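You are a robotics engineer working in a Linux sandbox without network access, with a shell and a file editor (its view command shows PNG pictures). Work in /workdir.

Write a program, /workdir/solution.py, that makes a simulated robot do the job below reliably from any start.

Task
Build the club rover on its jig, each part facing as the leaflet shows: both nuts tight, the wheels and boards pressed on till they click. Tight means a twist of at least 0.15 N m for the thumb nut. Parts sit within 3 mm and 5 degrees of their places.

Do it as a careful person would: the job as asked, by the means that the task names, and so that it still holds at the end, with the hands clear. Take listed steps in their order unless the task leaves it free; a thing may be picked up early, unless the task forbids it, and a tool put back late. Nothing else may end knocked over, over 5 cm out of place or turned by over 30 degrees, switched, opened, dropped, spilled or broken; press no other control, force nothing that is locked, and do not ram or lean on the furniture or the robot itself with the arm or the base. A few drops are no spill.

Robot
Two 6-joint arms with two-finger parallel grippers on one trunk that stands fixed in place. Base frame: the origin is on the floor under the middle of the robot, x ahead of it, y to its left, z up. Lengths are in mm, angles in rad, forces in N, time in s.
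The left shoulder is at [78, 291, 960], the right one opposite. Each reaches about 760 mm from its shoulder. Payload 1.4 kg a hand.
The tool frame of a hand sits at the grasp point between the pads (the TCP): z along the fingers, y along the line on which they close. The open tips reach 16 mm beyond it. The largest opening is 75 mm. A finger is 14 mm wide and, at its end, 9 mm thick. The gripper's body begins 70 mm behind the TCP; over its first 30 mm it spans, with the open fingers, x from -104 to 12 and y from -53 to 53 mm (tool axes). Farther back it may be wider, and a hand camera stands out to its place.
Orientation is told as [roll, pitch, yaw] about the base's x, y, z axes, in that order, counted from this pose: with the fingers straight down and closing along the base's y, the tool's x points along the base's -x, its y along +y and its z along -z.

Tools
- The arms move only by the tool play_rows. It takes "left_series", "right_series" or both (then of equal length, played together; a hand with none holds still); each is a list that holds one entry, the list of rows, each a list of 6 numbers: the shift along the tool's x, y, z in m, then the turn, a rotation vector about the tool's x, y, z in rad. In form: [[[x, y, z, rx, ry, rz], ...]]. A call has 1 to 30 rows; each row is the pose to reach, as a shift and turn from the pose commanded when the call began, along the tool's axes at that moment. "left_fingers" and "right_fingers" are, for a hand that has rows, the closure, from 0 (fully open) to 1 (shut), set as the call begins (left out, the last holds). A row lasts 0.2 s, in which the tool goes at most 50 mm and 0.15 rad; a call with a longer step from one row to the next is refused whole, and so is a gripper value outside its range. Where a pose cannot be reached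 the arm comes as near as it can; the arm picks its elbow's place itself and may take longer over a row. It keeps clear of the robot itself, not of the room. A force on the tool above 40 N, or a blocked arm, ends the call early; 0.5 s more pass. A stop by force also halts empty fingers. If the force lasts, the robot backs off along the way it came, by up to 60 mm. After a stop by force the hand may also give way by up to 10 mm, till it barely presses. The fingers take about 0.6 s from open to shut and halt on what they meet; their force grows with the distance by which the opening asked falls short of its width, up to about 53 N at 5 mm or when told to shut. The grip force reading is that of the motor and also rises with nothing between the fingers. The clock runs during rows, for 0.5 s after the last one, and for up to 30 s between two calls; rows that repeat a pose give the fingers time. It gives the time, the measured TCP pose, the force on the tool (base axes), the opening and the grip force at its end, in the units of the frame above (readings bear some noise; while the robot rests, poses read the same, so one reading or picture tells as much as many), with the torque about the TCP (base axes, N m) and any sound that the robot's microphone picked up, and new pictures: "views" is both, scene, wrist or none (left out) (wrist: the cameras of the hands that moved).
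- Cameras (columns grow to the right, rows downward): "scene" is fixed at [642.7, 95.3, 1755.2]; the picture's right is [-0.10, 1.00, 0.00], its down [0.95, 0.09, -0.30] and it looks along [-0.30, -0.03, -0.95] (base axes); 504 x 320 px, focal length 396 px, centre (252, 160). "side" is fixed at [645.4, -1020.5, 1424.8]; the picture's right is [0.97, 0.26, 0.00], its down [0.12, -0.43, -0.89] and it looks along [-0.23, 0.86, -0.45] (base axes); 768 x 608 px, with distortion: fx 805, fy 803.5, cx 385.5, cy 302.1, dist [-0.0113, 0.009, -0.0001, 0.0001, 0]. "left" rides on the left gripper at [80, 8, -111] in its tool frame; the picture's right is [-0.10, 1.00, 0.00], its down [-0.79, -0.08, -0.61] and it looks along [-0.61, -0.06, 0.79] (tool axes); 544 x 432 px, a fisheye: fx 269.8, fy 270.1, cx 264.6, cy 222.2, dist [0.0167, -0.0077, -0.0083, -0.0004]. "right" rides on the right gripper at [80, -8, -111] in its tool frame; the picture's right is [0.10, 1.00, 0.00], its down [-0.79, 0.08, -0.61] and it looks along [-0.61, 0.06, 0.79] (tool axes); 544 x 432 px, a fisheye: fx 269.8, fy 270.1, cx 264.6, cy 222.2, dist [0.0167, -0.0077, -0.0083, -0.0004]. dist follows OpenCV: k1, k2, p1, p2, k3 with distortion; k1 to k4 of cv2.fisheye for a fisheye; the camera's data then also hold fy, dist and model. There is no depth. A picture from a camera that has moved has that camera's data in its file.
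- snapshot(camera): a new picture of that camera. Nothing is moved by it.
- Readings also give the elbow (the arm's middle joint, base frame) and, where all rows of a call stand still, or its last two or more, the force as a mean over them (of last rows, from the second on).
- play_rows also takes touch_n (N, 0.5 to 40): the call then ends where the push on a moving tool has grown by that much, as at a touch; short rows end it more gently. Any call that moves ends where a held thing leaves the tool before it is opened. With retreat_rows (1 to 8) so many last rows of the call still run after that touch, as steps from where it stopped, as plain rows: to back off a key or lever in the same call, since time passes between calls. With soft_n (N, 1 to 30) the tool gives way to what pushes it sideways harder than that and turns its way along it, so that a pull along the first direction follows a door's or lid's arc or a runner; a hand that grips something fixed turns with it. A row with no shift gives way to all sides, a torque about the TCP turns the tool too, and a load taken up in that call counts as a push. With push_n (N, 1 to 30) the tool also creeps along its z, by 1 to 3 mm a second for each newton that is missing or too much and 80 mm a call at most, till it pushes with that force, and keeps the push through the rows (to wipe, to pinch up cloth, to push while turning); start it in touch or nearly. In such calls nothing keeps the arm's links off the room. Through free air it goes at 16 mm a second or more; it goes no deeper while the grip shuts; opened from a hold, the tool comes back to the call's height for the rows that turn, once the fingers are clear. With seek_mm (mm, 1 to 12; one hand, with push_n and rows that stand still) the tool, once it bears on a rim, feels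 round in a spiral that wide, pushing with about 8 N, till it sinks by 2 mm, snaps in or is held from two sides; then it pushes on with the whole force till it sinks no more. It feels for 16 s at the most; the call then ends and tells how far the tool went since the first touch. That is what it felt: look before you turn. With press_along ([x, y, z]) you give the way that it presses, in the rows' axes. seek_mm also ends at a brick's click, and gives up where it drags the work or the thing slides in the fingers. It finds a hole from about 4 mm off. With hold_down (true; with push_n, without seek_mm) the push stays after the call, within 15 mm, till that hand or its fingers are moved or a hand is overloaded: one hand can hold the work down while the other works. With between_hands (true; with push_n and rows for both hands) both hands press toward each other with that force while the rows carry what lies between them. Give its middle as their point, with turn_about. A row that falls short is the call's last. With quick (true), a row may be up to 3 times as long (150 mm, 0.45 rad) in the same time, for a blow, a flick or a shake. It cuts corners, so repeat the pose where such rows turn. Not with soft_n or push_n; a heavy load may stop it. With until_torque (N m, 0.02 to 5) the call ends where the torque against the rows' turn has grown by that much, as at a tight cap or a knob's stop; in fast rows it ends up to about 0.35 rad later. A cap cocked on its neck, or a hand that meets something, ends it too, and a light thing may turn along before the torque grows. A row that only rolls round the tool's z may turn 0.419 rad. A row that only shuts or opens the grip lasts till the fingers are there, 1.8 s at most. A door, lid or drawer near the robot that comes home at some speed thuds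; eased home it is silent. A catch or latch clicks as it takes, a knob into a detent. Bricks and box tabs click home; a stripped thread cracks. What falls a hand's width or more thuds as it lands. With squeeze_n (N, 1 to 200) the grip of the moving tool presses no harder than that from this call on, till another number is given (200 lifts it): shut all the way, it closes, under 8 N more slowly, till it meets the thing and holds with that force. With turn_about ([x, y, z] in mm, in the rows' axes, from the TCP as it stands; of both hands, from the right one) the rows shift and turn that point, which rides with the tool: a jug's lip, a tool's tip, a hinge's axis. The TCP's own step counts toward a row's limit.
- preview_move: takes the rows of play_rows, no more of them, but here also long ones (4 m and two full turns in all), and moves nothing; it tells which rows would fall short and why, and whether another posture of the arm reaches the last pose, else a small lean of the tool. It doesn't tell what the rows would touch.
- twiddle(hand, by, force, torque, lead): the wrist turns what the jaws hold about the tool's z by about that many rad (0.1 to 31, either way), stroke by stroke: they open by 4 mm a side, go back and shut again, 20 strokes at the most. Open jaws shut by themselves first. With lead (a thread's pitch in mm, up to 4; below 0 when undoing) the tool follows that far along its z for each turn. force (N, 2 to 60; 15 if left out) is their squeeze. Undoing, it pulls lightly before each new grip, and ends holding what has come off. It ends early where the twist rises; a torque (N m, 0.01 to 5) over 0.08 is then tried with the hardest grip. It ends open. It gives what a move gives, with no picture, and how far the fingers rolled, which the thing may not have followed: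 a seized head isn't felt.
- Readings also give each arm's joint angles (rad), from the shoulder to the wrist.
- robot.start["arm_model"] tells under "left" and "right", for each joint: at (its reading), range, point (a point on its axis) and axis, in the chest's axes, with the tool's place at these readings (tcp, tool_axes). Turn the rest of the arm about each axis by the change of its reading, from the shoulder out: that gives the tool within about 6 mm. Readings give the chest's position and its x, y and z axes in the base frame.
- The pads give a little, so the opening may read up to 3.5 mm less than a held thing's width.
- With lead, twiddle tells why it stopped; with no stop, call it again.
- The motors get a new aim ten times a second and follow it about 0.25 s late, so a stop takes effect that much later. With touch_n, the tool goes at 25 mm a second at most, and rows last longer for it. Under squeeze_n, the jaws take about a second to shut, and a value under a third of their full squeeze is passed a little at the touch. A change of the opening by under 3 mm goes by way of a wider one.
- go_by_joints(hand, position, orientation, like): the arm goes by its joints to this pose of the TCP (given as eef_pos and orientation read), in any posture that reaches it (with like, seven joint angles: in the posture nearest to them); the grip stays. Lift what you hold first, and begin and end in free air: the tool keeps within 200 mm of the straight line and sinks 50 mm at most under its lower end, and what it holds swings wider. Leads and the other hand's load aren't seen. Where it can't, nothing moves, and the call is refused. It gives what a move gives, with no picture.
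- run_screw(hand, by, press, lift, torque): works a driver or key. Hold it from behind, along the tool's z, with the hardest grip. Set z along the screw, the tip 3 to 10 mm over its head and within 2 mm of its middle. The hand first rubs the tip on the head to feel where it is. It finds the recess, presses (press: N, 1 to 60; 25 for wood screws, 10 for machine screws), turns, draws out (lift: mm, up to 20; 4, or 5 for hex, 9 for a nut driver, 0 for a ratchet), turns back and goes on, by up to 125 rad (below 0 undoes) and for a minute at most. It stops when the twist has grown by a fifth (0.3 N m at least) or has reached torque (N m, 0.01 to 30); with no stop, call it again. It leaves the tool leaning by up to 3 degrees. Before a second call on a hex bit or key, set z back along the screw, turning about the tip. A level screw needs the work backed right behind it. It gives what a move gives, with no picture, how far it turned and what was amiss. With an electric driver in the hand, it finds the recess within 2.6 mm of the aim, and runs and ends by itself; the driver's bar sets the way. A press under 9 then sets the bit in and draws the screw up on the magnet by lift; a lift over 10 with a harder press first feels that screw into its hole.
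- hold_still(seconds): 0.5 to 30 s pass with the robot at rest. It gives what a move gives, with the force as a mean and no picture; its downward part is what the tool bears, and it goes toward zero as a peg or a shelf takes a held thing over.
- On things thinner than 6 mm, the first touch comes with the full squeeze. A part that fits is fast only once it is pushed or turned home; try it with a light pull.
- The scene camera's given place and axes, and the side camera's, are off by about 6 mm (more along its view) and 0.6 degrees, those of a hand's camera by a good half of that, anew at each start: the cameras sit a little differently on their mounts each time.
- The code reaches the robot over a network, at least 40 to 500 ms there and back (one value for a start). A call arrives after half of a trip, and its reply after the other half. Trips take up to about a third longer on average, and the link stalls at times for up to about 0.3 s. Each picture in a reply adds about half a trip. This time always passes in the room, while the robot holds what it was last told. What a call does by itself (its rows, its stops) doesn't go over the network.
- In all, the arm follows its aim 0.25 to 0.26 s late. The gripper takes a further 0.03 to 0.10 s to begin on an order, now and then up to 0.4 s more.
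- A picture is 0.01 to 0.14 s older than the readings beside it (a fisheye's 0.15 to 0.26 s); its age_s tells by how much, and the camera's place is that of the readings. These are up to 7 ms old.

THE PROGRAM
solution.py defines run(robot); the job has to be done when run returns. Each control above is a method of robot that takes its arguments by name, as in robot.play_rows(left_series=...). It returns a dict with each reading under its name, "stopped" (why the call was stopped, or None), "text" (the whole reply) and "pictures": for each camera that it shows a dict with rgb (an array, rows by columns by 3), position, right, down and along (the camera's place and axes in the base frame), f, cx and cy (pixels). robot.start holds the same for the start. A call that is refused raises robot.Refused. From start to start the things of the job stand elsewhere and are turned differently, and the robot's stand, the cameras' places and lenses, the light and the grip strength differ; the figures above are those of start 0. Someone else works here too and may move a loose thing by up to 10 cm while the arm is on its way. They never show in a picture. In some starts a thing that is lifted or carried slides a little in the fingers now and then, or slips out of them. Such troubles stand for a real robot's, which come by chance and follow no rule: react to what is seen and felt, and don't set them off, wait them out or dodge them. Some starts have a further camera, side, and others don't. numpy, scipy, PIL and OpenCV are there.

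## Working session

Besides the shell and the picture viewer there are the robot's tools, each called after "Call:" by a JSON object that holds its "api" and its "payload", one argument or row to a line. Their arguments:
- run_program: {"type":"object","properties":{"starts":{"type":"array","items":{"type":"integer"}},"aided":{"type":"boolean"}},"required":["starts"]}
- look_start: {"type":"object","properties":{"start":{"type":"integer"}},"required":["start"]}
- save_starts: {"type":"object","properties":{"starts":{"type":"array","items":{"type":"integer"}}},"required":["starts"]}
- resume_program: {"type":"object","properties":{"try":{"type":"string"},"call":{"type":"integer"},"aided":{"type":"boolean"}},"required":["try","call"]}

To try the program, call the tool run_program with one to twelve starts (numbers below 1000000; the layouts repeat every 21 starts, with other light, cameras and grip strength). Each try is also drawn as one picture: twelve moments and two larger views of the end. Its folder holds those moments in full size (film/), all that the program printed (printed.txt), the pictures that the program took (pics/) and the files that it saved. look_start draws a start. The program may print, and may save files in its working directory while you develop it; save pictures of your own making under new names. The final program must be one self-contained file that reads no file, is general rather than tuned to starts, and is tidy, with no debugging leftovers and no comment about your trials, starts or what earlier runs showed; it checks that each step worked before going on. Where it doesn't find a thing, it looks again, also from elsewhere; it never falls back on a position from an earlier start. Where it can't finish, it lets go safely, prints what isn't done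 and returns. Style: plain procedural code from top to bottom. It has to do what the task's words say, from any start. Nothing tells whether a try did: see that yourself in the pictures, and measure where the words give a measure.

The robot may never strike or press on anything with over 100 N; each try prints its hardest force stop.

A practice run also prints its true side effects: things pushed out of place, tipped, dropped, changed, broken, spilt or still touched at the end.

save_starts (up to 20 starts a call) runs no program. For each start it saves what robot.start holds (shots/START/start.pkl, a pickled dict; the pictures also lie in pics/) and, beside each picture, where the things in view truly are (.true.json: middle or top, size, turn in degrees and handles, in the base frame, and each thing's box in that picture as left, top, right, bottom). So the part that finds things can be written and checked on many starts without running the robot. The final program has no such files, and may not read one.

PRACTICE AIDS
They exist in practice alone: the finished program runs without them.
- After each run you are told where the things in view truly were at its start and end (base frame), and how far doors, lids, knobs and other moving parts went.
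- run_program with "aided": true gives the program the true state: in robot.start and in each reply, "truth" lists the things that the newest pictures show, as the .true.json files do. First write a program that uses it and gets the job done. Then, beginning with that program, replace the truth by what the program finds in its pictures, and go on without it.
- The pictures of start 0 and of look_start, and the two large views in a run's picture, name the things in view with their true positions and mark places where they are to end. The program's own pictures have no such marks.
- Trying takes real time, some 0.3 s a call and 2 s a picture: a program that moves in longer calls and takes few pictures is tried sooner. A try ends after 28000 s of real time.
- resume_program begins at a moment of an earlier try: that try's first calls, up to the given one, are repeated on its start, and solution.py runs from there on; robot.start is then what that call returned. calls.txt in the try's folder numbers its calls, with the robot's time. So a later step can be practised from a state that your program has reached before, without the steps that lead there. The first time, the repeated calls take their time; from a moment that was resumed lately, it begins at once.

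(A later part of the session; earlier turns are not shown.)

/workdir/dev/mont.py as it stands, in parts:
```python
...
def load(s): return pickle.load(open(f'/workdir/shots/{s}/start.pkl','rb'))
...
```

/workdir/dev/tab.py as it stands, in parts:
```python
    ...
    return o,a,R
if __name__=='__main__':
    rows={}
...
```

```bash
cd /workdir; ls -R runs/004_start11 | head -80; cut -c1-300 runs/004_start11/printed.txt; cat runs/004_start11/calls.txt | cut -c1-200 | head -5
```

```text
runs/004_start11:
calls.txt
film
film.png
log.pkl
pics
printed.txt
solution.py

runs/004_start11/film:
00_0s.png
01_5s.png
02_5s.png
03_12s.png
04_19s.png
05_19s.png
06_24s.png
07_24s.png
08_31s.png
09_40s.png
10_40s.png
11_40s.png

runs/004_start11/pics:
000_left.json
000_left.png
000_right.json
000_right.png
000_scene.json
000_scene.png
000_side.json
000_side.png
001_left.json
001_left.png
002_left.json
002_left.png
004_left.json
004_left.png
005_left.json
005_left.png
006_left.json
006_left.png
007_left.json
007_left.png
009_left.json
009_left.png
010_left.json
010_left.png
011_left.json
011_left.png
012_left.json
012_left.png
014_left.json
014_left.png
015_left.json
015_left.png
016_left.json
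016_left.png
018_left.json
018_left.png
019_left.json
019_left.png
020_left.json
020_left.png
022_left.json
022_left.png
023_left.json
023_left.png
/workdir/runs/004_start11 ['.link', 'solution.py', 'printed.txt', 'pics'] True 2
['Refused', 'start']
[{'name': 'battery holder', 'centre': [544.0, 262.0, 760.0], 'size': [32.0, 58.0, 20.0], 'yaw': 85.0, 'tilt': 0, 'foot_top_z': [750.0, 769.0]}, {'name': 'gear motor', 'centre': [451.0, 136.0, 761.0], 'size': [22.0, 65.0, 33.0], 'yaw': 85.0, 'tilt': 90, 'foot_top_z': [750.0, 772.0]}, {'name': 'gear m
left err [0.9 0.6 0.2] [-0.4 -0.2 -0.1] None [-1.3, 0.0, -0.3]
time_s: 3.5
left_eef_pos: [400.9, 150.6, 1000.2]
left_orientation: [-0.007, -0.178, 0.0]
left_wrist_force: [-1.3, 0.0, -0.3]
left_mean force: [-1.24, 0.68, -1.0]
left_wrist_torque: [-0.03, -0.02, -0.01]
left_finger_gap: 74.8
left_grip_force: 0.1
left_joint angles: [0.396, 0.401, 0.0, 1.244, 1.33, 1.632, 0.391]
left_elbow: [175.0, 252.7, 1201.6]
right_eef_pos: [256.3, -473.5, 983.0]
right_orientation: [-0.014, -0.003, -0.001]
right_wrist_force: [0.6, 0.1, -0.1]
right_mean force: [0.34, -0.37, 0.29]
right_wrist_torque: [-0.02, 0.05, 0.01]
right_finger_gap: 75.0
right_grip_force: 0.1
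right_joint angles: [-0.621, 0.082, 0.0, 1.728, 1.321, 1.58, -0.62]
right_elbow: [93.7, -325.4, 1221.2]
left joints allow a turn about the tool's z of: [2.443, -1.571]
chest position: [0.0, 0.1, 959.9]
chest axes: [[1.0, 0.0, 0.0], [0.0, 1.0, 0.0], [0.0, 0.0, 1.0]]
dict_keys(['stopped', 'text', 'time_s', 'left_eef_pos', 'left_orientation', 'left_wrist_force', 'left_mean force', 'left_wrist_torque', 'left_finger_gap', 'left_grip_force', 'left_joint angles', 'left_elbow', 'right_eef_pos', 'right_orientation', 'right_wrist_force', 'right_mean force', 'right_wrist
left err [-103.4    4.7   15.9] [-1.4  3.7 -0.2] None [-8.1, 2.1, -2.9]
left err [-116.7    6.7   16.2] [-0.5  6.5 -0.3] None [9.4, -4.0, 2.9]
left err [-119.    44.2   -3.3] [-1.7  4.1 -0.3] None [-6.7, 3.8, -1.8]
left err [-135.5   49.3   -9.5] [-0.3  7.  -0.2] None [10.8, -5.6, 0.5]
left err [-144.2   94.5  -39.7] [-0.2  7.  -0.2] None [-3.0, 1.7, 0.4]
left err [-148.8   90.7  -29.3] [-0.5  6.6 -0.2] None [7.1, -5.3, 3.1]
left err [-162.6  145.1  -60.9] [-1.   6.  -0.2] None [-3.4, 3.2, -0.1]
left err [-171.8  147.7  -66.1] [ 0.3  7.7 -0.2] None [8.6, -7.2, 0.9]
left err [-166.1  144.8  -51.7] [0.5 6.5 0.3] None [2.5, -0.9, -0.8]
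left err [-179.5  148.7  -54.3] [ 0.1  6.7 -0. ] None [-2.3, 0.7, 0.2]
left err [-186.2  145.7  -62.5] [-0.1  2.9 -0.2] None [-8.4, 2.8, 0.0]
left err [-179.8  144.4  -50.9] [-1.2  2.3  0.4] None [5.9, -1.9, 1.7]
left err [-149.7  141.6  -42.2] [-2.1 -3.4  1.9] None [6.3, 2.7, 6.0]
left err [-187.2  145.7  -57.3] [-0.1  3.7  0.3] None [-0.5, 0.9, 0.2]
left err [-188.4  146.9  -57.8] [0.  4.2 0.3] None [2.1, -1.0, -1.1]
left err [-187.8  145.4  -54. ] [-0.3  3.9 -0.2] None [-1.5, 1.7, 0.3]
left err [-189.2  145.6  -57.2] [ 0.   4.4 -0.3] None [2.5, -2.0, -2.0]
time_s: 39.5
left_eef_pos: [350.8, 125.6, 792.8]
left_orientation: [0.072, 0.026, 1.217]
left_wrist_force: [2.5, -2.0, -2.0]
left_mean force: [1.69, -0.69, -1.3]
left_wrist_torque: [0.01, 0.02, 0.01]
left_finger_gap: 74.9
left_grip_force: 0.1
left_joint angles: [0.396, 0.529, 0.0, 1.953, 0.73, 1.541, 1.609]
left_elbow: [200.5, 242.2, 1189.6]
right_eef_pos: [256.2, -473.5, 983.0]
right_orientation: [-0.014, -0.003, -0.001]
right_wrist_force: [-0.2, -0.7, -0.1]
right_mean force: [0.16, 0.04, -0.06]
right_wrist_torque: [-0.01, 0.01, -0.05]
right_finger_gap: 75.0
right_grip_force: 0.0
right_joint angles: [-0.621, 0.082, 0.0, 1.728, 1.321, 1.58, -0.62]
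right_elbow: [93.7, -325.4, 1221.2]
left joints allow a turn about the tool's z of: [3.84, -0.349]
chest position: [0.0, 0.1, 959.9]
chest axes: [[1.0, 0.0, 0.0], [0.0, 1.0, 0.0], [0.0, 0.0, 1.0]]
{'stopped': None, 'text': 'every row is in reach', 'every row is in reach': '', 'truth': [{'name': 'battery holder', 'centre': [544.0, 262.0, 760.0], 'size': [32.0, 58.0, 20.0], 'yaw': 85.0, 'tilt': 0, 'foot_top_z': [750.0, 769.0]}, {'name': 'gear motor', 'centre': [451.0, 136.0, 761.0], 'size': [22
1 3.5 s play_rows
2 5.2 s play_rows
3 6.9 s play_rows
4 8.4 s play_rows
5 10.1 s play_rows
```

View /workdir/runs/004_start11/film.png

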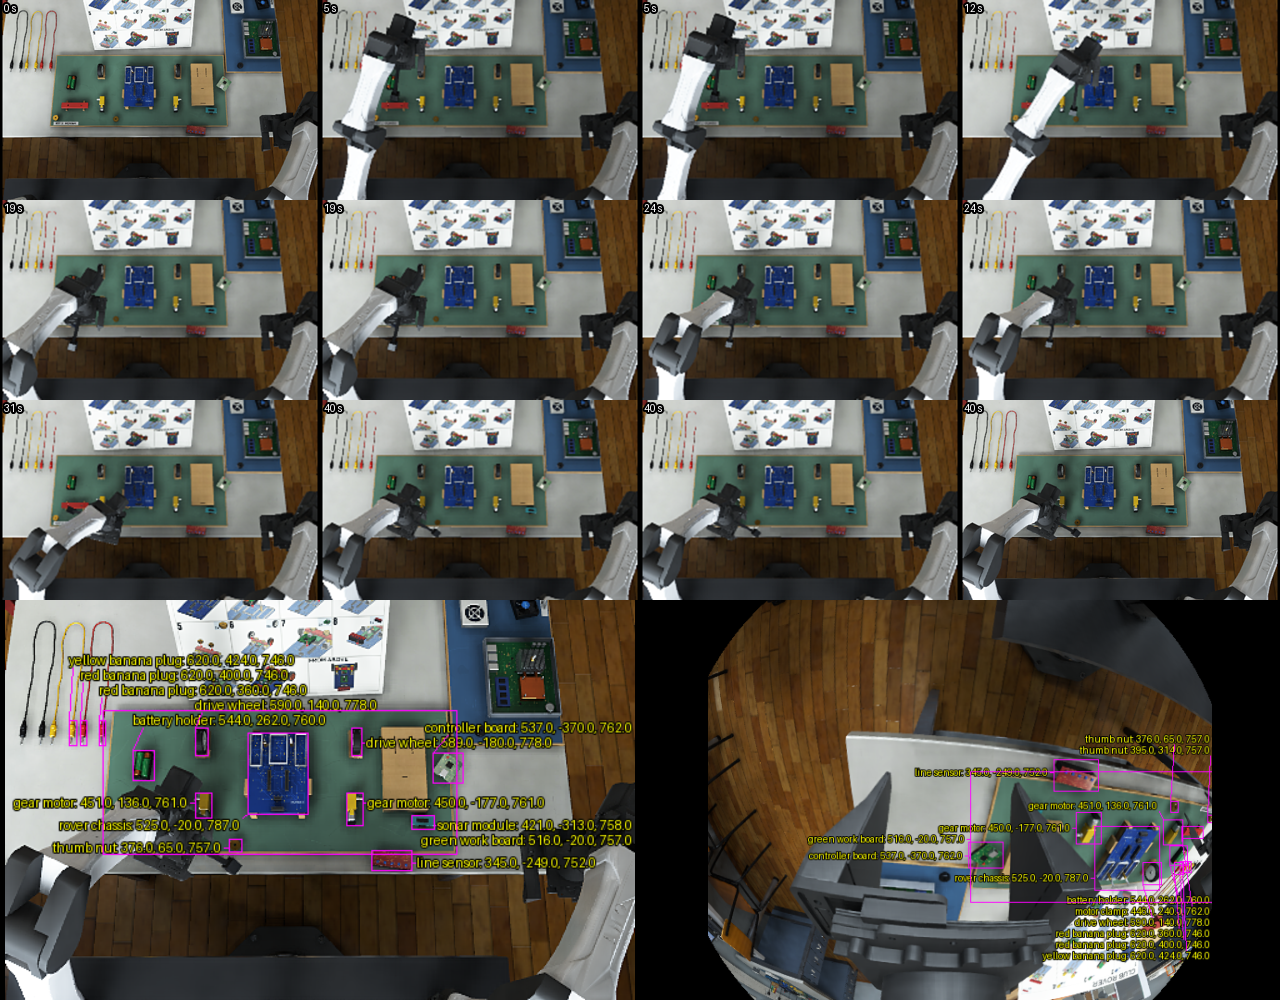

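```bash
cd /workdir; python3 - <<'E'
import pickle, numpy as np
L=pickle.load(open('runs/004_start11/log.pkl','rb'))
print(L[1]['text']); print([k for k in L[1].keys()])
for r in L: print(r['left_joint angles'], [l for l in r['text'].split('\n') if not l.startswith(('left_','right_','chest','time','left joints'))])
d=pickle.load(open('shots/0/start.pkl','rb'))
from scipy.spatial.transform import Rotation as Rot
def fk(m,q):
    T=np.eye(4)
    for j in range(7):
        if j==2: continue
        R=Rot.from_rotvec(np.array(m['axis'][j])/np.linalg.norm(m['axis'][j])*(q[j]-m['at'][j])).as_matrix(); p=np.array(m['point'][j])
        A=np.eye(4);A[:3,:3]=R;A[:3,3]=p-R@p; 
        print(j,(T@np.r_[p,1])[:3].round(1),(T[:3,:3]@m['axis'][j]).round(3))
        T=T@A
    B=np.eye(4);B[:3,:3]=np.array(m['tool_axes']).T;B[:3,3]=m['tcp']
    return T@B
for h in('left','right'):
  print(fk(d['arm_model'][h],[0,0,0,np.pi/2,np.pi/2,np.pi/2,0]).round(3))
E
```

```text
time_s: 5.2
left_eef_pos: [536.6, 134.7, 990.9]
left_orientation: [-0.026, -0.372, 0.007]
left_wrist_force: [-8.1, 2.1, -2.9]
left_wrist_torque: [-0.18, -0.39, 0.01]
left_finger_gap: 74.8
left_grip_force: 0.2
left_joint angles: [0.339, 0.963, 0.0, 0.349, 1.468, 1.669, 0.323]
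left_elbow: [282.1, 220.0, 1110.1]
left hand out of reach, approached as far as the arm can: row 5 (row 5: joint 4 at its end (1 is at the shoulder); short by 7.0 mm and 0.0 rad)
right_eef_pos: [256.2, -473.6, 983.0]
right_orientation: [-0.014, -0.003, -0.001]
right_wrist_force: [-0.6, 0.6, -0.2]
right_wrist_torque: [0.03, -0.01, -0.02]
right_finger_gap: 75.0
right_grip_force: 0.0
right_joint angles: [-0.621, 0.082, 0.0, 1.728, 1.321, 1.58, -0.62]
right_elbow: [93.7, -325.4, 1221.2]
left joints allow a turn about the tool's z of: [2.443, -1.745]
chest position: [0.0, 0.1, 959.9]
chest axes: [[1.0, 0.0, 0.0], [0.0, 1.0, 0.0], [0.0, 0.0, 1.0]]
['stopped', 'text', 'time_s', 'left_eef_pos', 'left_orientation', 'left_wrist_force', 'left_wrist_torque', 'left_finger_gap', 'left_grip_force', 'left_joint angles', 'left_elbow', 'left hand out of reach, approached as far as the arm can', 'right_eef_pos', 'right_orientation', 'right_wrist_force', 'right_wrist_torque', 'right_finger_gap', 'right_grip_force', 'right_joint angles', 'right_elbow', "left joints allow a turn about the tool's z of", 'chest position', 'chest axes', 'truth', 'pictures']
[0.396, 0.401, 0.0, 1.244, 1.33, 1.632, 0.391] []
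[0.339, 0.963, 0.0, 0.349, 1.468, 1.669, 0.323] ['left hand out of reach, approached as far as the arm can: row 5 (row 5: joint 4 at its end (1 is at the shoulder); short by 7.0 mm and 0.0 rad)']
[0.367, 0.641, 0.0, 1.166, 1.03, 1.676, 0.347] []
[0.463, 1.018, 0.0, 0.326, 1.456, 1.703, 0.44] ['left hand out of reach, approached as far as the arm can: row 4 (row 4: joint 4 at its end (1 is at the shoulder); short by 24.0 mm and 0.0 rad)']
[0.497, 0.691, 0.0, 1.18, 0.99, 1.714, 0.475] []
[0.572, 1.114, 0.0, 0.283, 1.478, 1.735, 0.548] ["left hand out of reach, approached as far as the arm can: row 3 (row 3: the arm can't take that pose from this posture; short by 4.0 mm and 0.0 rad)"]
[0.618, 0.791, 0.0, 1.087, 0.993, 1.747, 0.592] []
[0.672, 1.147, 0.0, 0.307, 1.412, 1.759, 0.644] ["left hand out of reach, approached as far as the arm can: row 3 (row 3: the arm can't take that pose from this posture; short by 17.0 mm and 0.0 rad)"]
[0.717, 0.888, 0.0, 1.056, 0.969, 1.77, 0.689] []
[0.435, 0.45, 0.0, 1.623, 1.175, 1.531, 0.436] []
[0.442, 0.716, 0.0, 1.634, 0.897, 1.524, 0.44] []
[0.363, 1.253, 0.0, 0.757, 1.508, 1.431, 0.333] ['left hand out of reach, approached as far as the arm can: row 4 (row 4: joint 4 at its end (1 is at the shoulder); short by 9.0 mm and 0.052 rad)']
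[0.456, 0.709, 0.0, 1.754, 0.705, 1.534, 0.463] []
[0.485, 0.613, 0.0, 1.918, 0.543, 1.566, 0.52] []
[0.576, 0.658, 0.0, 1.731, 0.806, 1.532, -0.468] []
[0.63, 0.588, 0.0, 1.845, 0.768, 1.527, -1.112] []
[0.503, 0.67, 0.0, 1.702, 0.829, 1.534, 0.148] []
[0.396, 0.529, 0.0, 1.953, 0.73, 1.541, 1.609] []
0 [ 60.  300.  -40.9] [ 0.  0. -1.]
1 [ 80.  299.9   0. ] [0. 1. 0.]
3 [ 80. 300. 264.] [0. 1. 0.]
4 [325.  299.9 324. ] [0. 1. 0.]
5 [364.5 300.  250. ] [ 1. -0. -0.]
6 [325.  300.  214.7] [-0. -0.  1.]
[[ -1.      0.      0.    280.992]
 [  0.      1.      0.    299.953]
 [ -0.      0.     -1.     83.682]
 [  0.      0.      0.      1.   ]]
0 [  60.  -300.   -40.9] [0. 0. 1.]
1 [  80. -300.   -0.] [0. 1. 0.]
3 [  80.  -299.9  264. ] [0. 1. 0.]
4 [ 325. -300.  324.] [ 0.  1. -0.]
5 [ 364.5 -299.9  250. ] [-1.  0. -0.]
6 [ 325.  -300.   214.7] [ 0. -0. -1.]
[[  -1.       0.       0.     281.015]
 [   0.       1.      -0.    -299.961]
 [  -0.      -0.      -1.      83.742]
 [   0.       0.       0.       1.   ]]
```

```bash
cd /workdir; cat > dev/kin.py <<'E'
import numpy as np
from scipy.spatial.transform import Rotation as Rot
DOWN=np.diag([-1.,1,-1])
BASE={'left':np.array([60.,300,960]),'right':np.array([60.,-300,960])}
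SH,UP,FX,FZ,WR,TZ,TX=20.,264.,245.,60.,74.,166.3,44.
FORE=np.hypot(FX,FZ); BEND=np.arctan2(FZ,FX)
LO=np.array([-2.5,-1.535,0.035,-1.535,-1.535,-2.059]); HI=np.array([2.5,2.059,3.054,1.535,1.535,2.059])
def rot(ax,a):
    a=np.asarray(a,float); T=np.zeros(a.shape+(4,4)); i,j=(ax+1)%3,(ax+2)%3
    T[...,ax,ax]=T[...,3,3]=1; T[...,i,i]=T[...,j,j]=np.cos(a); T[...,j,i]=np.sin(a); T[...,i,j]=-np.sin(a)
    return T
def tr(x,y=None,z=None):
    T=np.eye(4); T[:3,3]=x if y is None else (x,y,z); return T
def inv(T):
    O=np.zeros_like(T); R=np.swapaxes(T[...,:3,:3],-1,-2); O[...,:3,:3]=R; O[...,:3,3]=-(R@T[...,:3,3:])[...,0]; O[...,3,3]=1; return O
def mk(R,p):
    T=np.eye(4); T[:3,:3]=R; T[:3,3]=p; return T
def exp6(v): return mk(Rot.from_rotvec(v[3:]).as_matrix(),v[:3])
def log6(T): return np.r_[T[:3,3],Rot.from_matrix(T[:3,:3]).as_rotvec()]
def fk(h,q,links=False):
    q=np.asarray(q,float)
    A=tr(BASE[h])@rot(2,q[...,0])@tr(SH,0,0)@rot(1,q[...,1])
    B=A@tr(0,0,UP)@rot(1,q[...,2]-np.pi/2)
    C=B@tr(FX,0,FZ)@rot(1,q[...,3]+np.pi/2)
    D=C@tr(0,0,WR)@rot(0,q[...,4])
    E=D@rot(2,q[...,5])@tr(TX,0,TZ)
    return (A,B,C,D,E) if links else E
def ik(h,T):
    x,z,p=T[...,:3,0],T[...,:3,2],T[...,:3,3]
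    w=p-TZ*z-TX*x-BASE[h]
    a=np.arctan2(w[...,1],w[...,0]); ca,sa=np.cos(a),np.sin(a)
    zr,zn=z[...,0]*ca+z[...,1]*sa,-z[...,0]*sa+z[...,1]*ca
    pitch=np.arctan2(-z[...,2],zr); e=-np.arcsin(np.clip(zn,-1,1))
    r=np.hypot(w[...,0],w[...,1])-SH-WR*np.cos(pitch); v=w[...,2]+WR*np.sin(pitch)
    d=np.hypot(r,v); cs=(d*d-UP*UP-FORE*FORE)/(2*UP*FORE)
    g=np.arccos(np.clip(cs,-1,1))
    b=np.arctan2(r,v)-np.arctan2(FORE*np.sin(g),UP+FORE*np.cos(g)); c=g+BEND
    dd=pitch-(b+c-np.pi/2)
    u=np.stack([-np.sin(pitch)*ca,-np.sin(pitch)*sa,-np.cos(pitch)],-1)
    f=np.arctan2((np.cross(u,x)*z).sum(-1),(u*x).sum(-1))
    q=np.stack([a,b,c,dd,e,f],-1)
    margin=np.minimum(np.minimum(q-LO,HI-q).min(-1),(UP+FORE-d)/100)
    return q,margin
def joints(rep,h):
    j=rep[h+'_joint angles']; s=1 if h=='right' else -1
    return np.array([s*j[0],j[1],j[3],j[4],s*(j[5]-np.pi/2),s*j[6]])
def pose(rep,h):
    return mk(Rot.from_euler('xyz',rep[h+'_orientation']).as_matrix()@DOWN,rep[h+'_eef_pos'])
def tool(p,yaw,pitch=0,roll=0):
    return mk(Rot.from_euler('xyz',np.radians([roll,-pitch,yaw])).as_matrix()@DOWN,p)
if __name__=='__main__':
    import pickle
    L=pickle.load(open('/workdir/runs/004_start11/log.pkl','rb'))
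    np.set_printoptions(precision=3,suppress=True,linewidth=150)
    for r in L[:18:3]+[pickle.load(open('/workdir/shots/0/start.pkl','rb'))]:
      for h in('left','right'):
        q=joints(r,h); T=pose(r,h)
        print(h,log6(inv(T)@fk(h,q)),ik(h,T)[0]-q,ik(h,T)[1])
E
python3 dev/kin.py
```

```text
left [ 0.496 -0.025 -0.196  0.     0.001 -0.001] [ 0.     0.001 -0.002 -0.    -0.001  0.001] 0.20536700462815616
right [ 0.122 -0.164  0.069 -0.    -0.     0.   ] [ 0.001  0.    -0.     0.     0.     0.001] 0.21375840967822768
left [ 0.367 -0.435  0.131  0.001  0.001  0.001] [ 0.001  0.    -0.001  0.    -0.001 -0.   ] 0.0046051638357243975
right [ 0.122 -0.164  0.069 -0.    -0.     0.   ] [ 0.001  0.    -0.     0.     0.     0.001] 0.21375840967822768
left [-0.168  0.084  0.002 -0.    -0.001  0.   ] [-0.    -0.     0.     0.     0.001 -0.001] 0.4560344788255628
right [ 0.122 -0.164  0.069 -0.    -0.     0.   ] [ 0.001  0.    -0.     0.     0.     0.001] 0.21375840967822768
left [ 0.347  0.306 -0.197 -0.     0.     0.001] [-0.     0.001 -0.001 -0.001  0.    -0.002] 0.3605074192299935
right [ 0.122 -0.164  0.069 -0.    -0.     0.   ] [ 0.001  0.    -0.     0.     0.     0.001] 0.21375840967822768
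left [ 0.263 -0.193  0.137  0.     0.    -0.   ] [ 0.001  0.    -0.001  0.001 -0.     0.001] 0.8291836257714995
right [ 0.122 -0.164  0.069 -0.    -0.     0.   ] [ 0.001  0.    -0.     0.     0.     0.001] 0.21375840967822768
left [ 0.173  0.095 -0.21  -0.    -0.001  0.   ] [-0.001  0.001 -0.001  0.    -0.001 -0.001] 0.76681757776046
right [ 0.022 -0.164  0.069 -0.    -0.     0.   ] [ 0.001 -0.     0.     0.     0.     0.001] 0.21378684314728802
left [ 0.217 -0.475 -0.061  0.     0.001 -0.   ] [ 0.001 -0.001  0.001 -0.001 -0.001  0.001] 0.20067725078192278
right [-0.039  0.258 -0.216 -0.002 -0.001  0.001] [ 0.     0.001 -0.001  0.001  0.001 -0.001] 0.15465267674347638
```

```bash
cd /workdir; cat > dev/xp.py <<'E'
import numpy as np, pickle
from kin import *
np.set_printoptions(precision=2,suppress=True,linewidth=170)
class X:
    def __init__(s,robot):
        s.r=robot; s.rep=robot.start; s.log=[dict(robot.start,tag='start')]
        s.cmd={h:pose(robot.start,h) for h in BASE}
    def note(s,rep,h,tag,show=True):
        s.rep=rep; rep=dict(rep,tag=tag,hand=h,cmd=s.cmd[h].copy()); s.log.append(rep)
        extra=[l for l in rep['text'].split('\n') if not l.startswith(('left_','right_','chest','time','left joints','right joints'))]
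        if show:
            T=pose(rep,h)
            print(len(s.log)-1,tag,h,'t',rep['time_s'],'p',T[:3,3],'err',T[:3,3]-s.cmd[h][:3,3],'dq',1000*(ik(h,T)[0]-ik(h,s.cmd[h])[0]),'F',rep[h+'_wrist_force'],'gap',rep[h+'_finger_gap'],rep['stopped'],extra)
        return rep
    def path(s,h,Ts,tag='',hold=1,grip=None,show=True,**kw):
        Ts=list(Ts)+[Ts[-1]]*hold
        while Ts:
            part,Ts=Ts[:30],Ts[30:]
            rows=[(log6(inv(s.cmd[h])@T)*[.001,.001,.001,1,1,1]).tolist() for T in part]
            k=dict(kw)
            if Ts: k.pop('views',None)
            if grip is not None: k[h+'_fingers']=grip
            rep=s.r.play_rows(**{h+'_series':[rows]},**k)
            s.cmd[h]=part[-1].copy()
        return s.note(rep,h,tag,show)
    def line(s,h,T,tag='',step=30,**kw):
        A=s.cmd[h]; d=log6(inv(A)@T); n=int(max(np.linalg.norm(d[:3])/step,np.linalg.norm(d[3:])/(step/300)))+1
        Ts=[A@exp6(d*(i+1)/n) for i in range(n)]
        m=ik(h,np.array(Ts))[1].min()
        if m<0.02: print('UNREACH line',tag,m); return None
        return s.path(h,Ts,tag,**kw)
    def swing(s,h,T,tag='',**kw):
        q0=ik(h,s.cmd[h])[0]; q1,m=ik(h,T)
        if m<0.02: print('UNREACH',tag,q1,m); return None
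        for n in range(1,200):
            Ts=fk(h,q0+(q1-q0)*np.arange(n+1)[:,None]/n)
            d=np.array([log6(inv(a)@b) for a,b in zip(Ts,Ts[1:])])
            if np.linalg.norm(d[:,:3],axis=1).max()<35 and np.linalg.norm(d[:,3:],axis=1).max()<0.12: break
        return s.path(h,Ts[1:],tag,**kw)
    def snap(s,h,cam,tag=''):
        return s.note(s.r.snapshot(camera=cam),h,tag,False)
    def save(s): pickle.dump(s.log,open('log.pkl','wb'))
def reach(h,p,yaw,pitch=0,margin=0.08):
    for t in range(pitch,70,2):
        T=tool(p,yaw,t)
        if ik(h,T)[1]>margin: return T
    return None
def radial(h,p): return np.degrees(np.arctan2(p[1]-BASE[h][1],p[0]-BASE[h][0]))
E
cat > solution.py <<'E'
import sys; sys.path.insert(0,'/workdir/dev')
from xp import *
def run(robot):
    x=X(robot); h='left'
    x.swing(h,tool([400,200,980],0,10),'a',views='wrist',hold=2)
    for y in (330,230,130,50):
        x.swing(h,tool([620,y,960],0,40),'leaf',views='wrist',hold=2)
        x.swing(h,tool([590,y,890],0,35),'leaf',views='wrist',hold=2)
        x.swing(h,tool([560,y,860],0,30),'leaf',views='wrist',hold=2)
    x.swing(h,tool([480,180,900],0,0),'ch',views='wrist',hold=2)
    for p,yaw,pit in [([500,180,845],0,0),([450,180,845],0,0),([420,180,820],0,0),([390,180,810],0,0),([440,180,850],0,30),([400,180,850],0,-15),([480,150,845],-60,0),([480,130,845],-110,0),([420,130,830],-100,0),([420,150,840],-90,30),([450,180,850],0,0),([480,210,845],50,0),([480,230,845],95,0),([420,230,830],95,0),([420,210,840],90,30),([430,180,900],0,0)]:
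        x.swing(h,tool(p,yaw,pit),'ch',views='wrist',hold=2)
    for name,c in [('motor',[351,336]),('clamp',[346,440]),('wheel',[490,340]),('nut',[430,324]),('motorR',[351,23]),('wheelR',[490,20])]:
        c=np.array(c)
        z=840 if 'wheel' in name else 800
        x.swing(h,tool([*c,890],radial(h,c),5),'up',show=False)
        for dy,pit in [(-105,0),(-50,20),(0,0),(50,20),(105,0)]:
            yaw=radial(h,c)+dy; d=np.array([np.cos(np.radians(yaw)),np.sin(np.radians(yaw))])
            T=reach(h,[*(c+25*d),z+ (30 if name[:3]=='nut' else 12)],yaw,pit)
            if T is not None: x.swing(h,T,name,views='wrist',hold=2)
        x.swing(h,tool([*c,890],radial(h,c),5),'up',show=False)
    x.save()
E
```

```text
(no output)
```

Call:
{"api": "run_program", "payload": {
  "starts": [19]
}}

```text
start 19: the program ran to its end; ended at 177 s after 69 calls; force stops 0; side effects: none; picture: runs/005_start19/film.png
truly, at the start (base frame, mm): battery holder middle [569.0, 185.0, 760.0], turned -67.0 degrees; gear motor middle [351.0, 336.0, 761.0], turned 80.0 degrees; gear motor middle [351.0, 23.0, 761.0], turned 99.0 degrees; motor clamp middle [346.0, 440.0, 762.0], turned -90.0 degrees; thumb nut middle [430.0, 324.0, 757.0], turned 31.0 degrees; thumb nut middle [384.0, 550.0, 749.0], turned 176.0 degrees; drive wheel middle [490.0, 340.0, 778.0], turned 180.0 degrees; drive wheel middle [490.0, 20.0, 778.0], turned 0.0 degrees; controller board middle [486.0, -80.0, 772.0], turned -90.0 degrees; line sensor middle [311.0, -178.0, 762.0], turned 133.0 degrees; sonar module middle [612.0, -113.0, 748.0], turned 102.0 degrees; rover chassis middle [425.0, 180.0, 787.0], turned -90.0 degrees; green work board middle [416.0, 180.0, 757.0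], turned -90.0 degrees; knurled nut middle [519.0, -245.0, 757.0], turned 180.0 degrees; rover leaflet middle [712.0, 201.0, 873.0], turned -90.0 degrees
truly, at the end (base frame, mm): battery holder middle [569.0, 185.0, 760.0], turned -67.0 degrees; gear motor middle [351.0, 336.0, 761.0], turned 80.0 degrees; gear motor middle [351.0, 23.0, 761.0], turned 99.0 degrees; motor clamp middle [346.0, 440.0, 762.0], turned -90.0 degrees; thumb nut middle [430.0, 324.0, 757.0], turned 31.0 degrees; thumb nut middle [384.0, 550.0, 749.0], turned 176.0 degrees; drive wheel middle [490.0, 340.0, 778.0], turned 180.0 degrees; drive wheel middle [490.0, 20.0, 778.0], turned 0.0 degrees; controller board middle [486.0, -80.0, 772.0], turned -90.0 degrees; line sensor middle [311.0, -178.0, 762.0], turned 133.0 degrees; sonar module middle [612.0, -113.0, 748.0], turned 102.0 degrees; rover chassis middle [425.0, 180.0, 787.0], turned -90.0 degrees; green work board middle [416.0, 180.0, 757.0], turned -90.0 degrees; rover leaflet middle [712.0, 201.0, 873.0], turned -90.0 degrees; knurled nut middle [519.0, -245.0, 757.0], turned 180.0 degrees; red banana plug middle [520.0, 560.0, 746.0], turned 94.0 degrees
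 None []
55 nut left t 139.5 p [444.2 343.6 828. ] err [-0.6  -0.55 -2.  ] dq [-0.42  8.89 -5.89  6.18  2.73  4.28] F [2.6, -0.2, -0.6] gap 75.1 None []
56 nut left t 142.4 p [422.7 349.9 830. ] err [0.72 2.22 0.  ] dq [ 3.92 -0.7   0.51 -6.6  -3.45  9.32] F [-2.2, -0.8, -0.1] gap 75.1 None []
59 motorR left t 149.8 p [392.   86.  889.3] err [62.34 76.03 77.3 ] dq [  358.94     0.09  -339.68   255.6      1.28 -1645.46] F [-4.8, 3.9, -1.5] gap 75.1 None ['left hand out of reach, approached as far as the arm can: row 1 (row 1: the arm would meet the other arm; short by 5.0 mm and 0.087 rad)']
60 motorR left t 152.6 p [392.3 108.6 886.4] err [ 42.86 110.55  74.4 ] dq [  225.98  -292.94   128.05   101.17  -529.95 -1703.94] F [2.2, -1.9, -0.1] gap 75.1 None []
61 motorR left t 155.5 p [378.5 124.1 888.1] err [  9.39 118.34  76.1 ] dq [  383.59  -599.26   661.18  -149.5     13.68 -1609.5 ] F [-2.3, -0.1, -0.9] gap 75.1 None []
62 motorR left t 157.3 p [372.3 123.6 886.8] err [-3.54 97.81 74.8 ] dq [  302.59  -271.44    86.99   453.64   186.6  -1232.54] F [4.7, 0.0, 0.6] gap 75.1 None ['left hand out of reach, approached as far as the arm can: row 5 (row 5: joint 6 at its end (1 is at the shoulder); short by 4.0 mm and 0.105 rad)']
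63 motorR left t 158.2 p [372.2 124.  886.7] err [ 9.24 79.05 74.7 ] dq [ 151.22 -271.91   75.37  233.61  -70.91 -392.25] F [-0.5, 0.8, -0.2] gap 75.1 None ['left hand out of reach, approached as far as the arm can: row 1 (row 1: joint 6 at its end (1 is at the shoulder); short by 4.0 mm and 0.105 rad)']
UNREACH up [-0.58  1.25  0.24  1.57 -0.   -0.  ] -0.2807479804994659
65 wheelR left t 165.9 p [480.5 149.2 925. ] err [  9.1  145.91  73.  ] dq [ 245.19 -222.98  135.58  128.17  -69.26 -370.9 ] F [-5.6, 2.7, -1.4] gap 75.1 None []
66 wheelR left t 168.8 p [502.5 157.  919.6] err [  9.48 161.82  67.6 ] dq [ 266.88 -363.32  385.19  -43.85 -166.04 -318.36] F [0.1, -0.3, -0.6] gap 75.1 None []
67 wheelR left t 171.4 p [511.  173.4 926.2] err [  0.05 167.04  74.2 ] dq [ 272.87 -376.1   386.16   32.97 -163.84 -298.53] F [-2.0, 1.6, -0.9] gap 75.1 None []
68 wheelR left t 174.1 p [502.4 191.9 924. ] err [-11.52 164.62  72.  ] dq [ 267.45 -334.57  318.36  146.87 -127.13 -344.99] F [1.5, -0.2, -1.4] gap 75.1 None []
69 wheelR left t 177.1 p [478.8 198.3 924.1] err [-18.95 154.53  72.1 ] dq [ 264.19 -455.82  500.43  -14.81  -81.43 -350.15] F [-0.9, -0.3, -0.4] gap 75.1 None []
UNREACH up [-0.58  1.25  0.24  1.57 -0.   -0.  ] -0.2807479804994659
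```

```bash
cd /workdir; cut -c1-150 runs/005_start19/printed.txt | head -32; cat > dev/vw.py <<'E'
import pickle, numpy as np, cv2, sys
from PIL import Image
def load(run): return pickle.load(open(f'/workdir/runs/{run}/log.pkl','rb'))
def sheet(ims,cols,name):
    h=max(i.shape[0] for i in ims); w=max(i.shape[1] for i in ims)
    rows=(len(ims)+cols-1)//cols; S=np.zeros((rows*h,cols*w,3),np.uint8)
    for k,i in enumerate(ims): S[k//cols*h:k//cols*h+i.shape[0],k%cols*w:k%cols*w+i.shape[1]]=i
    Image.fromarray(S).save(f'/workdir/v/{name}.png')
def lab(im,t):
    im=np.ascontiguousarray(im); cv2.putText(im,str(t),(3,16),0,0.55,(0,0,0),3); cv2.putText(im,str(t),(3,16),0,0.55,(255,255,0),1); return im
def up(im,k): return cv2.resize(im,None,fx=k,fy=k,interpolation=cv2.INTER_CUBIC)
def pic(r): return r['pictures'][r['hand']] if r.get('hand') in r['pictures'] else list(r['pictures'].values())[0]
if __name__=='__main__':
    L=load(sys.argv[1]); idx=eval(sys.argv[2]); k=float(sys.argv[3]); cols=int(sys.argv[4])
    sl=eval('np.s_['+sys.argv[5]+']') if len(sys.argv)>5 else np.s_[:,:]
    sheet([lab(up(pic(L[i])['rgb'][sl][::-1,::-1].copy(),k),i) for i in idx if L[i]['pictures']],cols,'a')
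E
python3 dev/vw.py 005_start19 '[2,3,4,6,7,9,10,12,13]' 0.9 3
```

```text
1 a left t 1.9 p [396.9 200.5 978.7] err [-3.1  0.5 -1.3] dq [  0.42 -10.1   18.65  -5.61   2.61  -1.7 ] F [-2.1, 1.1, -0.8] gap 75.1 None []
2 leaf left t 4.5 p [618.7 331.5 960.7] err [-1.3  1.5  0.7] dq [ 1.53 -3.93  2.79  3.07 -4.39 -0.28] F [-4.3, -1.4, -1.3] gap 75.1 None []
3 leaf left t 6.2 p [587.9 329.7 885.4] err [-2.1 -0.3 -4.6] dq [-0.94  8.57 -2.01  9.21 -2.48 -1.86] F [2.3, 0.7, -1.0] gap 75.1 None []
4 leaf left t 7.7 p [559.  328.8 856. ] err [-1.  -1.2 -4. ] dq [-1.2   9.4  -2.58  3.92  2.33 -3.31] F [3.9, 0.1, -0.4] gap 75.1 None []
5 leaf left t 9.8 p [618.1 228.1 962. ] err [-1.9 -1.9  2. ] dq [ -1.33 -15.92  21.82 -12.79   8.74   1.14] F [-3.2, 1.7, -0.4] gap 75.1 None []
6 leaf left t 11.5 p [588.7 230.1 886.9] err [-1.3  0.1 -3.1] dq [-0.54  3.32  4.16 -0.35 -1.46 -1.04] F [4.0, 0.3, 0.7] gap 75.1 None []
7 leaf left t 12.9 p [557.4 232.2 856.3] err [-2.6  2.2 -3.7] dq [ 1.84  1.02 10.72 -2.4  -4.9   0.9 ] F [-3.3, 1.3, -1.5] gap 75.1 None []
8 leaf left t 15.0 p [620.5 132.1 962.8] err [0.5 2.1 2.8] dq [ 4.91 -8.49  6.75 -4.94  5.68  5.16] F [-7.3, 3.6, -2.6] gap 75.1 None []
9 leaf left t 16.7 p [590.2 133.4 887.1] err [ 0.2  3.4 -2.9] dq [ 4.6   6.39 -2.51  4.04 -2.3   8.01] F [4.2, -1.4, -0.1] gap 75.1 None []
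10 leaf left t 18.2 p [559.1 133.2 855.2] err [-0.9  3.2 -4.8] dq [ 2.85  4.51  9.58 -6.36 -5.54  6.34] F [-0.2, 0.1, -0.3] gap 75.1 None []
UNREACH leaf [-0.47  1.15  0.24  1.11 -0.3  -0.37] -0.12430203498091259
11 leaf left t 19.9 p [590.5  49.  891.4] err [ 0.5 -1.   1.4] dq [ 0.81 -2.83  1.22 -4.42  8.12  5.55] F [-4.7, 2.7, -1.1] gap 75.1 None []
12 leaf left t 21.3 p [559.8  53.5 854.2] err [-0.2  3.5 -5.8] dq [ 3.32  7.05  7.59 -4.64 -5.23  6.57] F [5.3, -2.9, 0.2] gap 75.1 None []
13 ch left t 23.4 p [480.7 180.8 896.4] err [ 0.7  0.8 -3.6] dq [ 0.25  7.24  1.44 -4.96 -6.26 -4.75] F [0.5, 0.5, -0.4] gap 75.1 None []
14 ch left t 24.9 p [501.  179.4 845.9] err [ 1.  -0.6  0.9] dq [ -1.96   4.06 -11.81   5.82  -4.61  -4.96] F [-16.7, 3.7, -1.4] gap 75.1 None []
15 ch left t 26.4 p [449.9 183.3 842.9] err [-0.1  3.3 -2.1] dq [ 5.2   7.32 -3.01  4.27 -4.93  5.2 ] F [1.9, -0.7, 0.0] gap 75.1 None []
16 ch left t 27.8 p [419.5 182.1 817.6] err [-0.5  2.1 -2.4] dq [ 3.33  7.52 -1.32  1.93 -2.83  3.34] F [3.2, -0.5, -0.5] gap 75.1 None []
17 ch left t 29.1 p [390.3 181.2 808.1] err [ 0.3  1.2 -1.9] dq [ 2.02 10.43 -7.67  5.43 -2.64  2.03] F [2.9, -1.3, -0.1] gap 75.1 None []
18 ch left t 31.2 p [439.6 179.3 848.9] err [-0.4 -0.7 -1.1] dq [-1.93  5.34 -4.54  5.67 -1.61 -7.11] F [1.9, 0.0, -0.7] gap 75.1 None []
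19 ch left t 33.7 p [399.3 180.2 852.1] err [-0.7  0.2  2.1] dq [ -2.27 -13.8   12.62  -6.56  -5.14  -0.79] F [-3.0, 0.9, -0.3] gap 75.1 None []
20 ch left t 36.8 p [479.9 151.8 845.5] err [-0.1  1.8  0.5] dq [ 3.9  -3.57  4.56 -1.   -0.   -3.3 ] F [-1.7, 0.2, 1.8] gap 75.1 None []
21 ch left t 39.5 p [478.9 132.  840.7] err [-1.1  2.  -4.3] dq [ 3.28  6.53  5.94 -3.55  1.2  -1.58] F [3.8, -2.4, -0.7] gap 75.1 None []
22 ch left t 41.0 p [419.3 132.3 827.7] err [-0.7  2.3 -2.3] dq [4.39 4.93 2.01 2.18 1.33 6.06] F [2.4, -0.4, -0.9] gap 75.1 None []
23 ch left t 43.0 p [419.3 151.2 837.1] err [-0.7  1.2 -2.9] dq [-0.67 10.92 -6.54  8.4  -7.36 -0.46] F [1.8, -0.8, -0.2] gap 75.1 None []
24 ch left t 47.1 p [449.9 178.4 851.6] err [-0.1 -1.6  1.6] dq [ -1.62 -11.74  12.46 -11.78   6.31   3.38] F [-1.0, 0.1, -1.9] gap 75.1 None []
25 ch left t 49.8 p [479.6 209.7 846. ] err [-0.4 -0.3  1. ] dq [-1.58 -3.24  1.27  0.88 -1.68  2.08] F [-2.5, 1.2, -0.6] gap 75.1 None []
26 ch left t 52.3 p [478.  229.7 842.2] err [-2.  -0.3 -2.8] dq [-1.86  7.62 -1.63  5.48 -2.37  5.16] F [2.9, 0.4, 0.5] gap 75.1 None []
27 ch left t 53.8 p [418.7 232.  828.2] err [-1.3  2.  -1.8] dq [ 4.38  3.29  2.57 -0.47 -2.21  8.43] F [3.0, -0.1, -0.4] gap 75.1 None []
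28 ch left t 55.9 p [419.7 209.7 841.3] err [-0.3 -0.3  1.3] dq [ 2.16 -5.31  1.4   0.53  6.98  1.54] F [-2.4, 0.2, -0.2] gap 75.1 None []
29 ch left t 60.1 p [428.5 181.  899. ] err [-1.5  1.  -1. ] dq [ -1.7  -11.2   21.29 -13.87  -8.41  -4.7 ] F [-1.6, -0.6, 0.4] gap 75.1 None []
31 motor left t 66.4 p [348.6 312.  814.5] err [1.06 0.76 2.5 ] dq [ 4.85 -5.59 -5.95  7.61  3.08 -4.68] F [-0.8, 0.1, 1.3] gap 75.1 None []
32 motor left t 69.2 p [367.7 319.  810.9] err [-1.6   0.03 -1.1 ] dq [-1.53  2.41  1.23  3.6  -3.13  4.56] F [0.8, 0.0, 0.0] gap 75.1 None []
```

View /workdir/v/a.png

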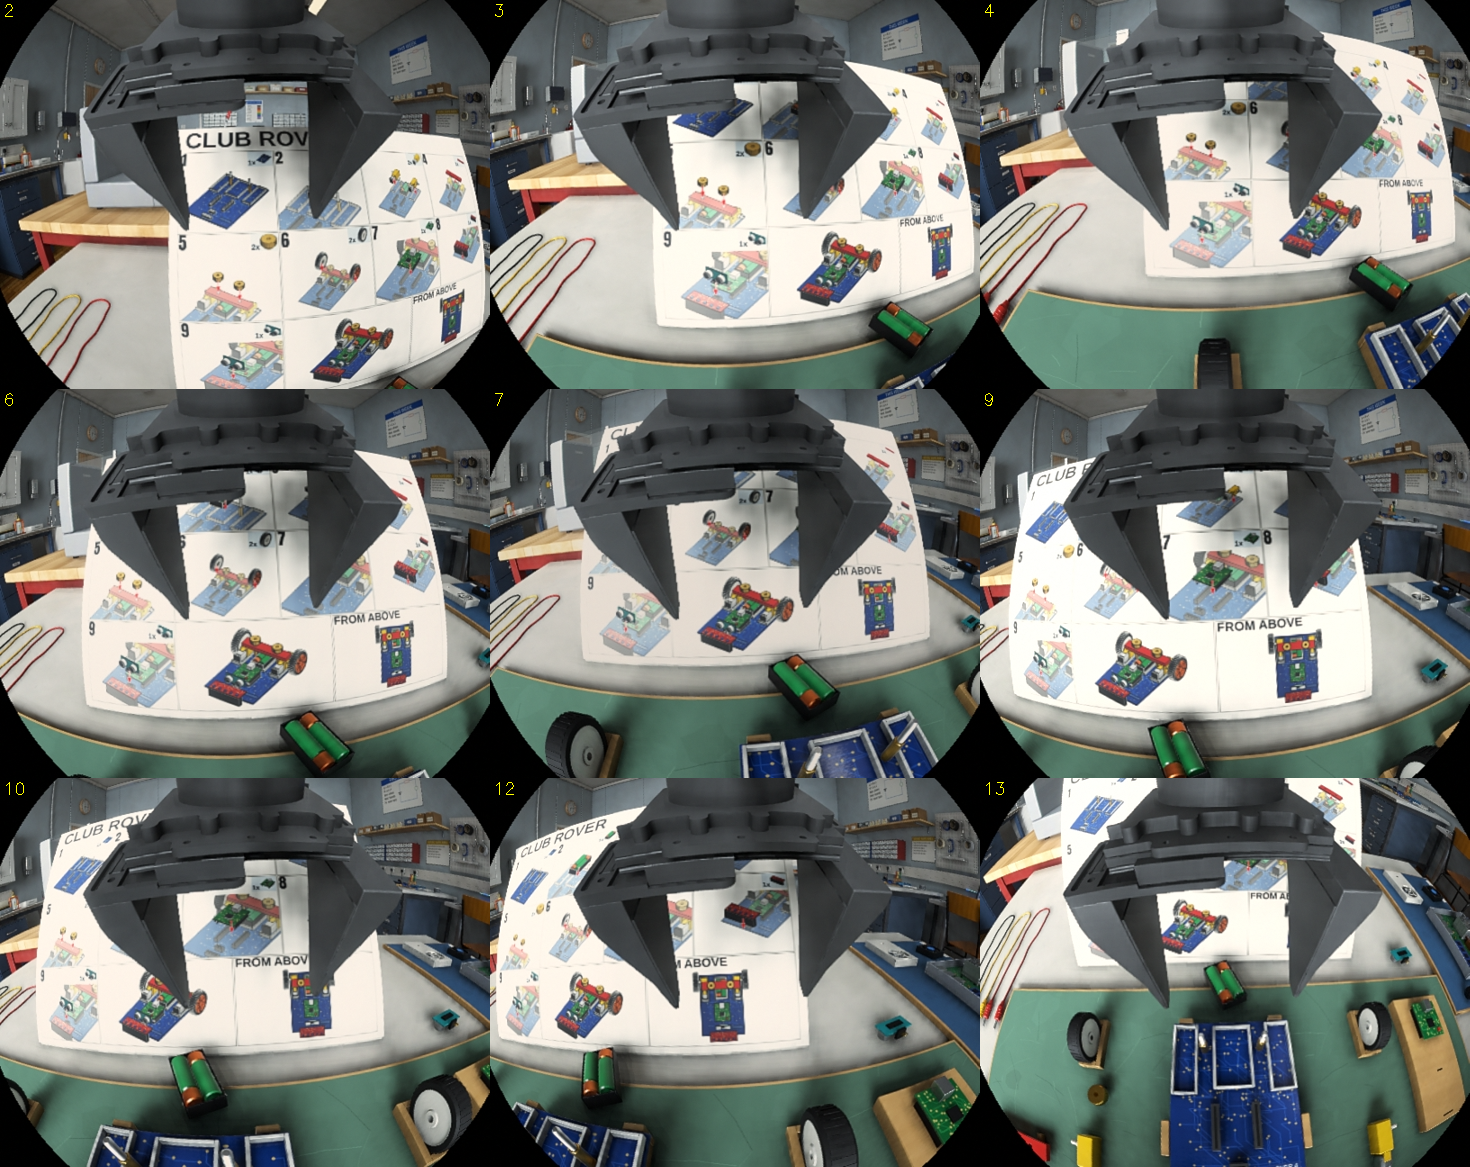

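```bash
cd /workdir; python3 - <<'E'
import sys; sys.path.insert(0,'dev')
from vw import *
L=load('005_start19')
def c(i,x,y,r=65,k=4): return lab(up(pic(L[i])['rgb'][::-1,::-1][y-r:y+r,x-r:x+r].copy(),k),i)
sheet([c(7,315,235),c(12,255,250),c(4,285,255),c(10,260,160),c(12,305,140),c(4,245,185)],3,'a')
sheet([lab(up(pic(L[i])['rgb'][::-1,::-1][100:,60:500].copy(),1.7),i) for i in (14,15,17,22)],2,'b')
E
```

```text
(no output)
```

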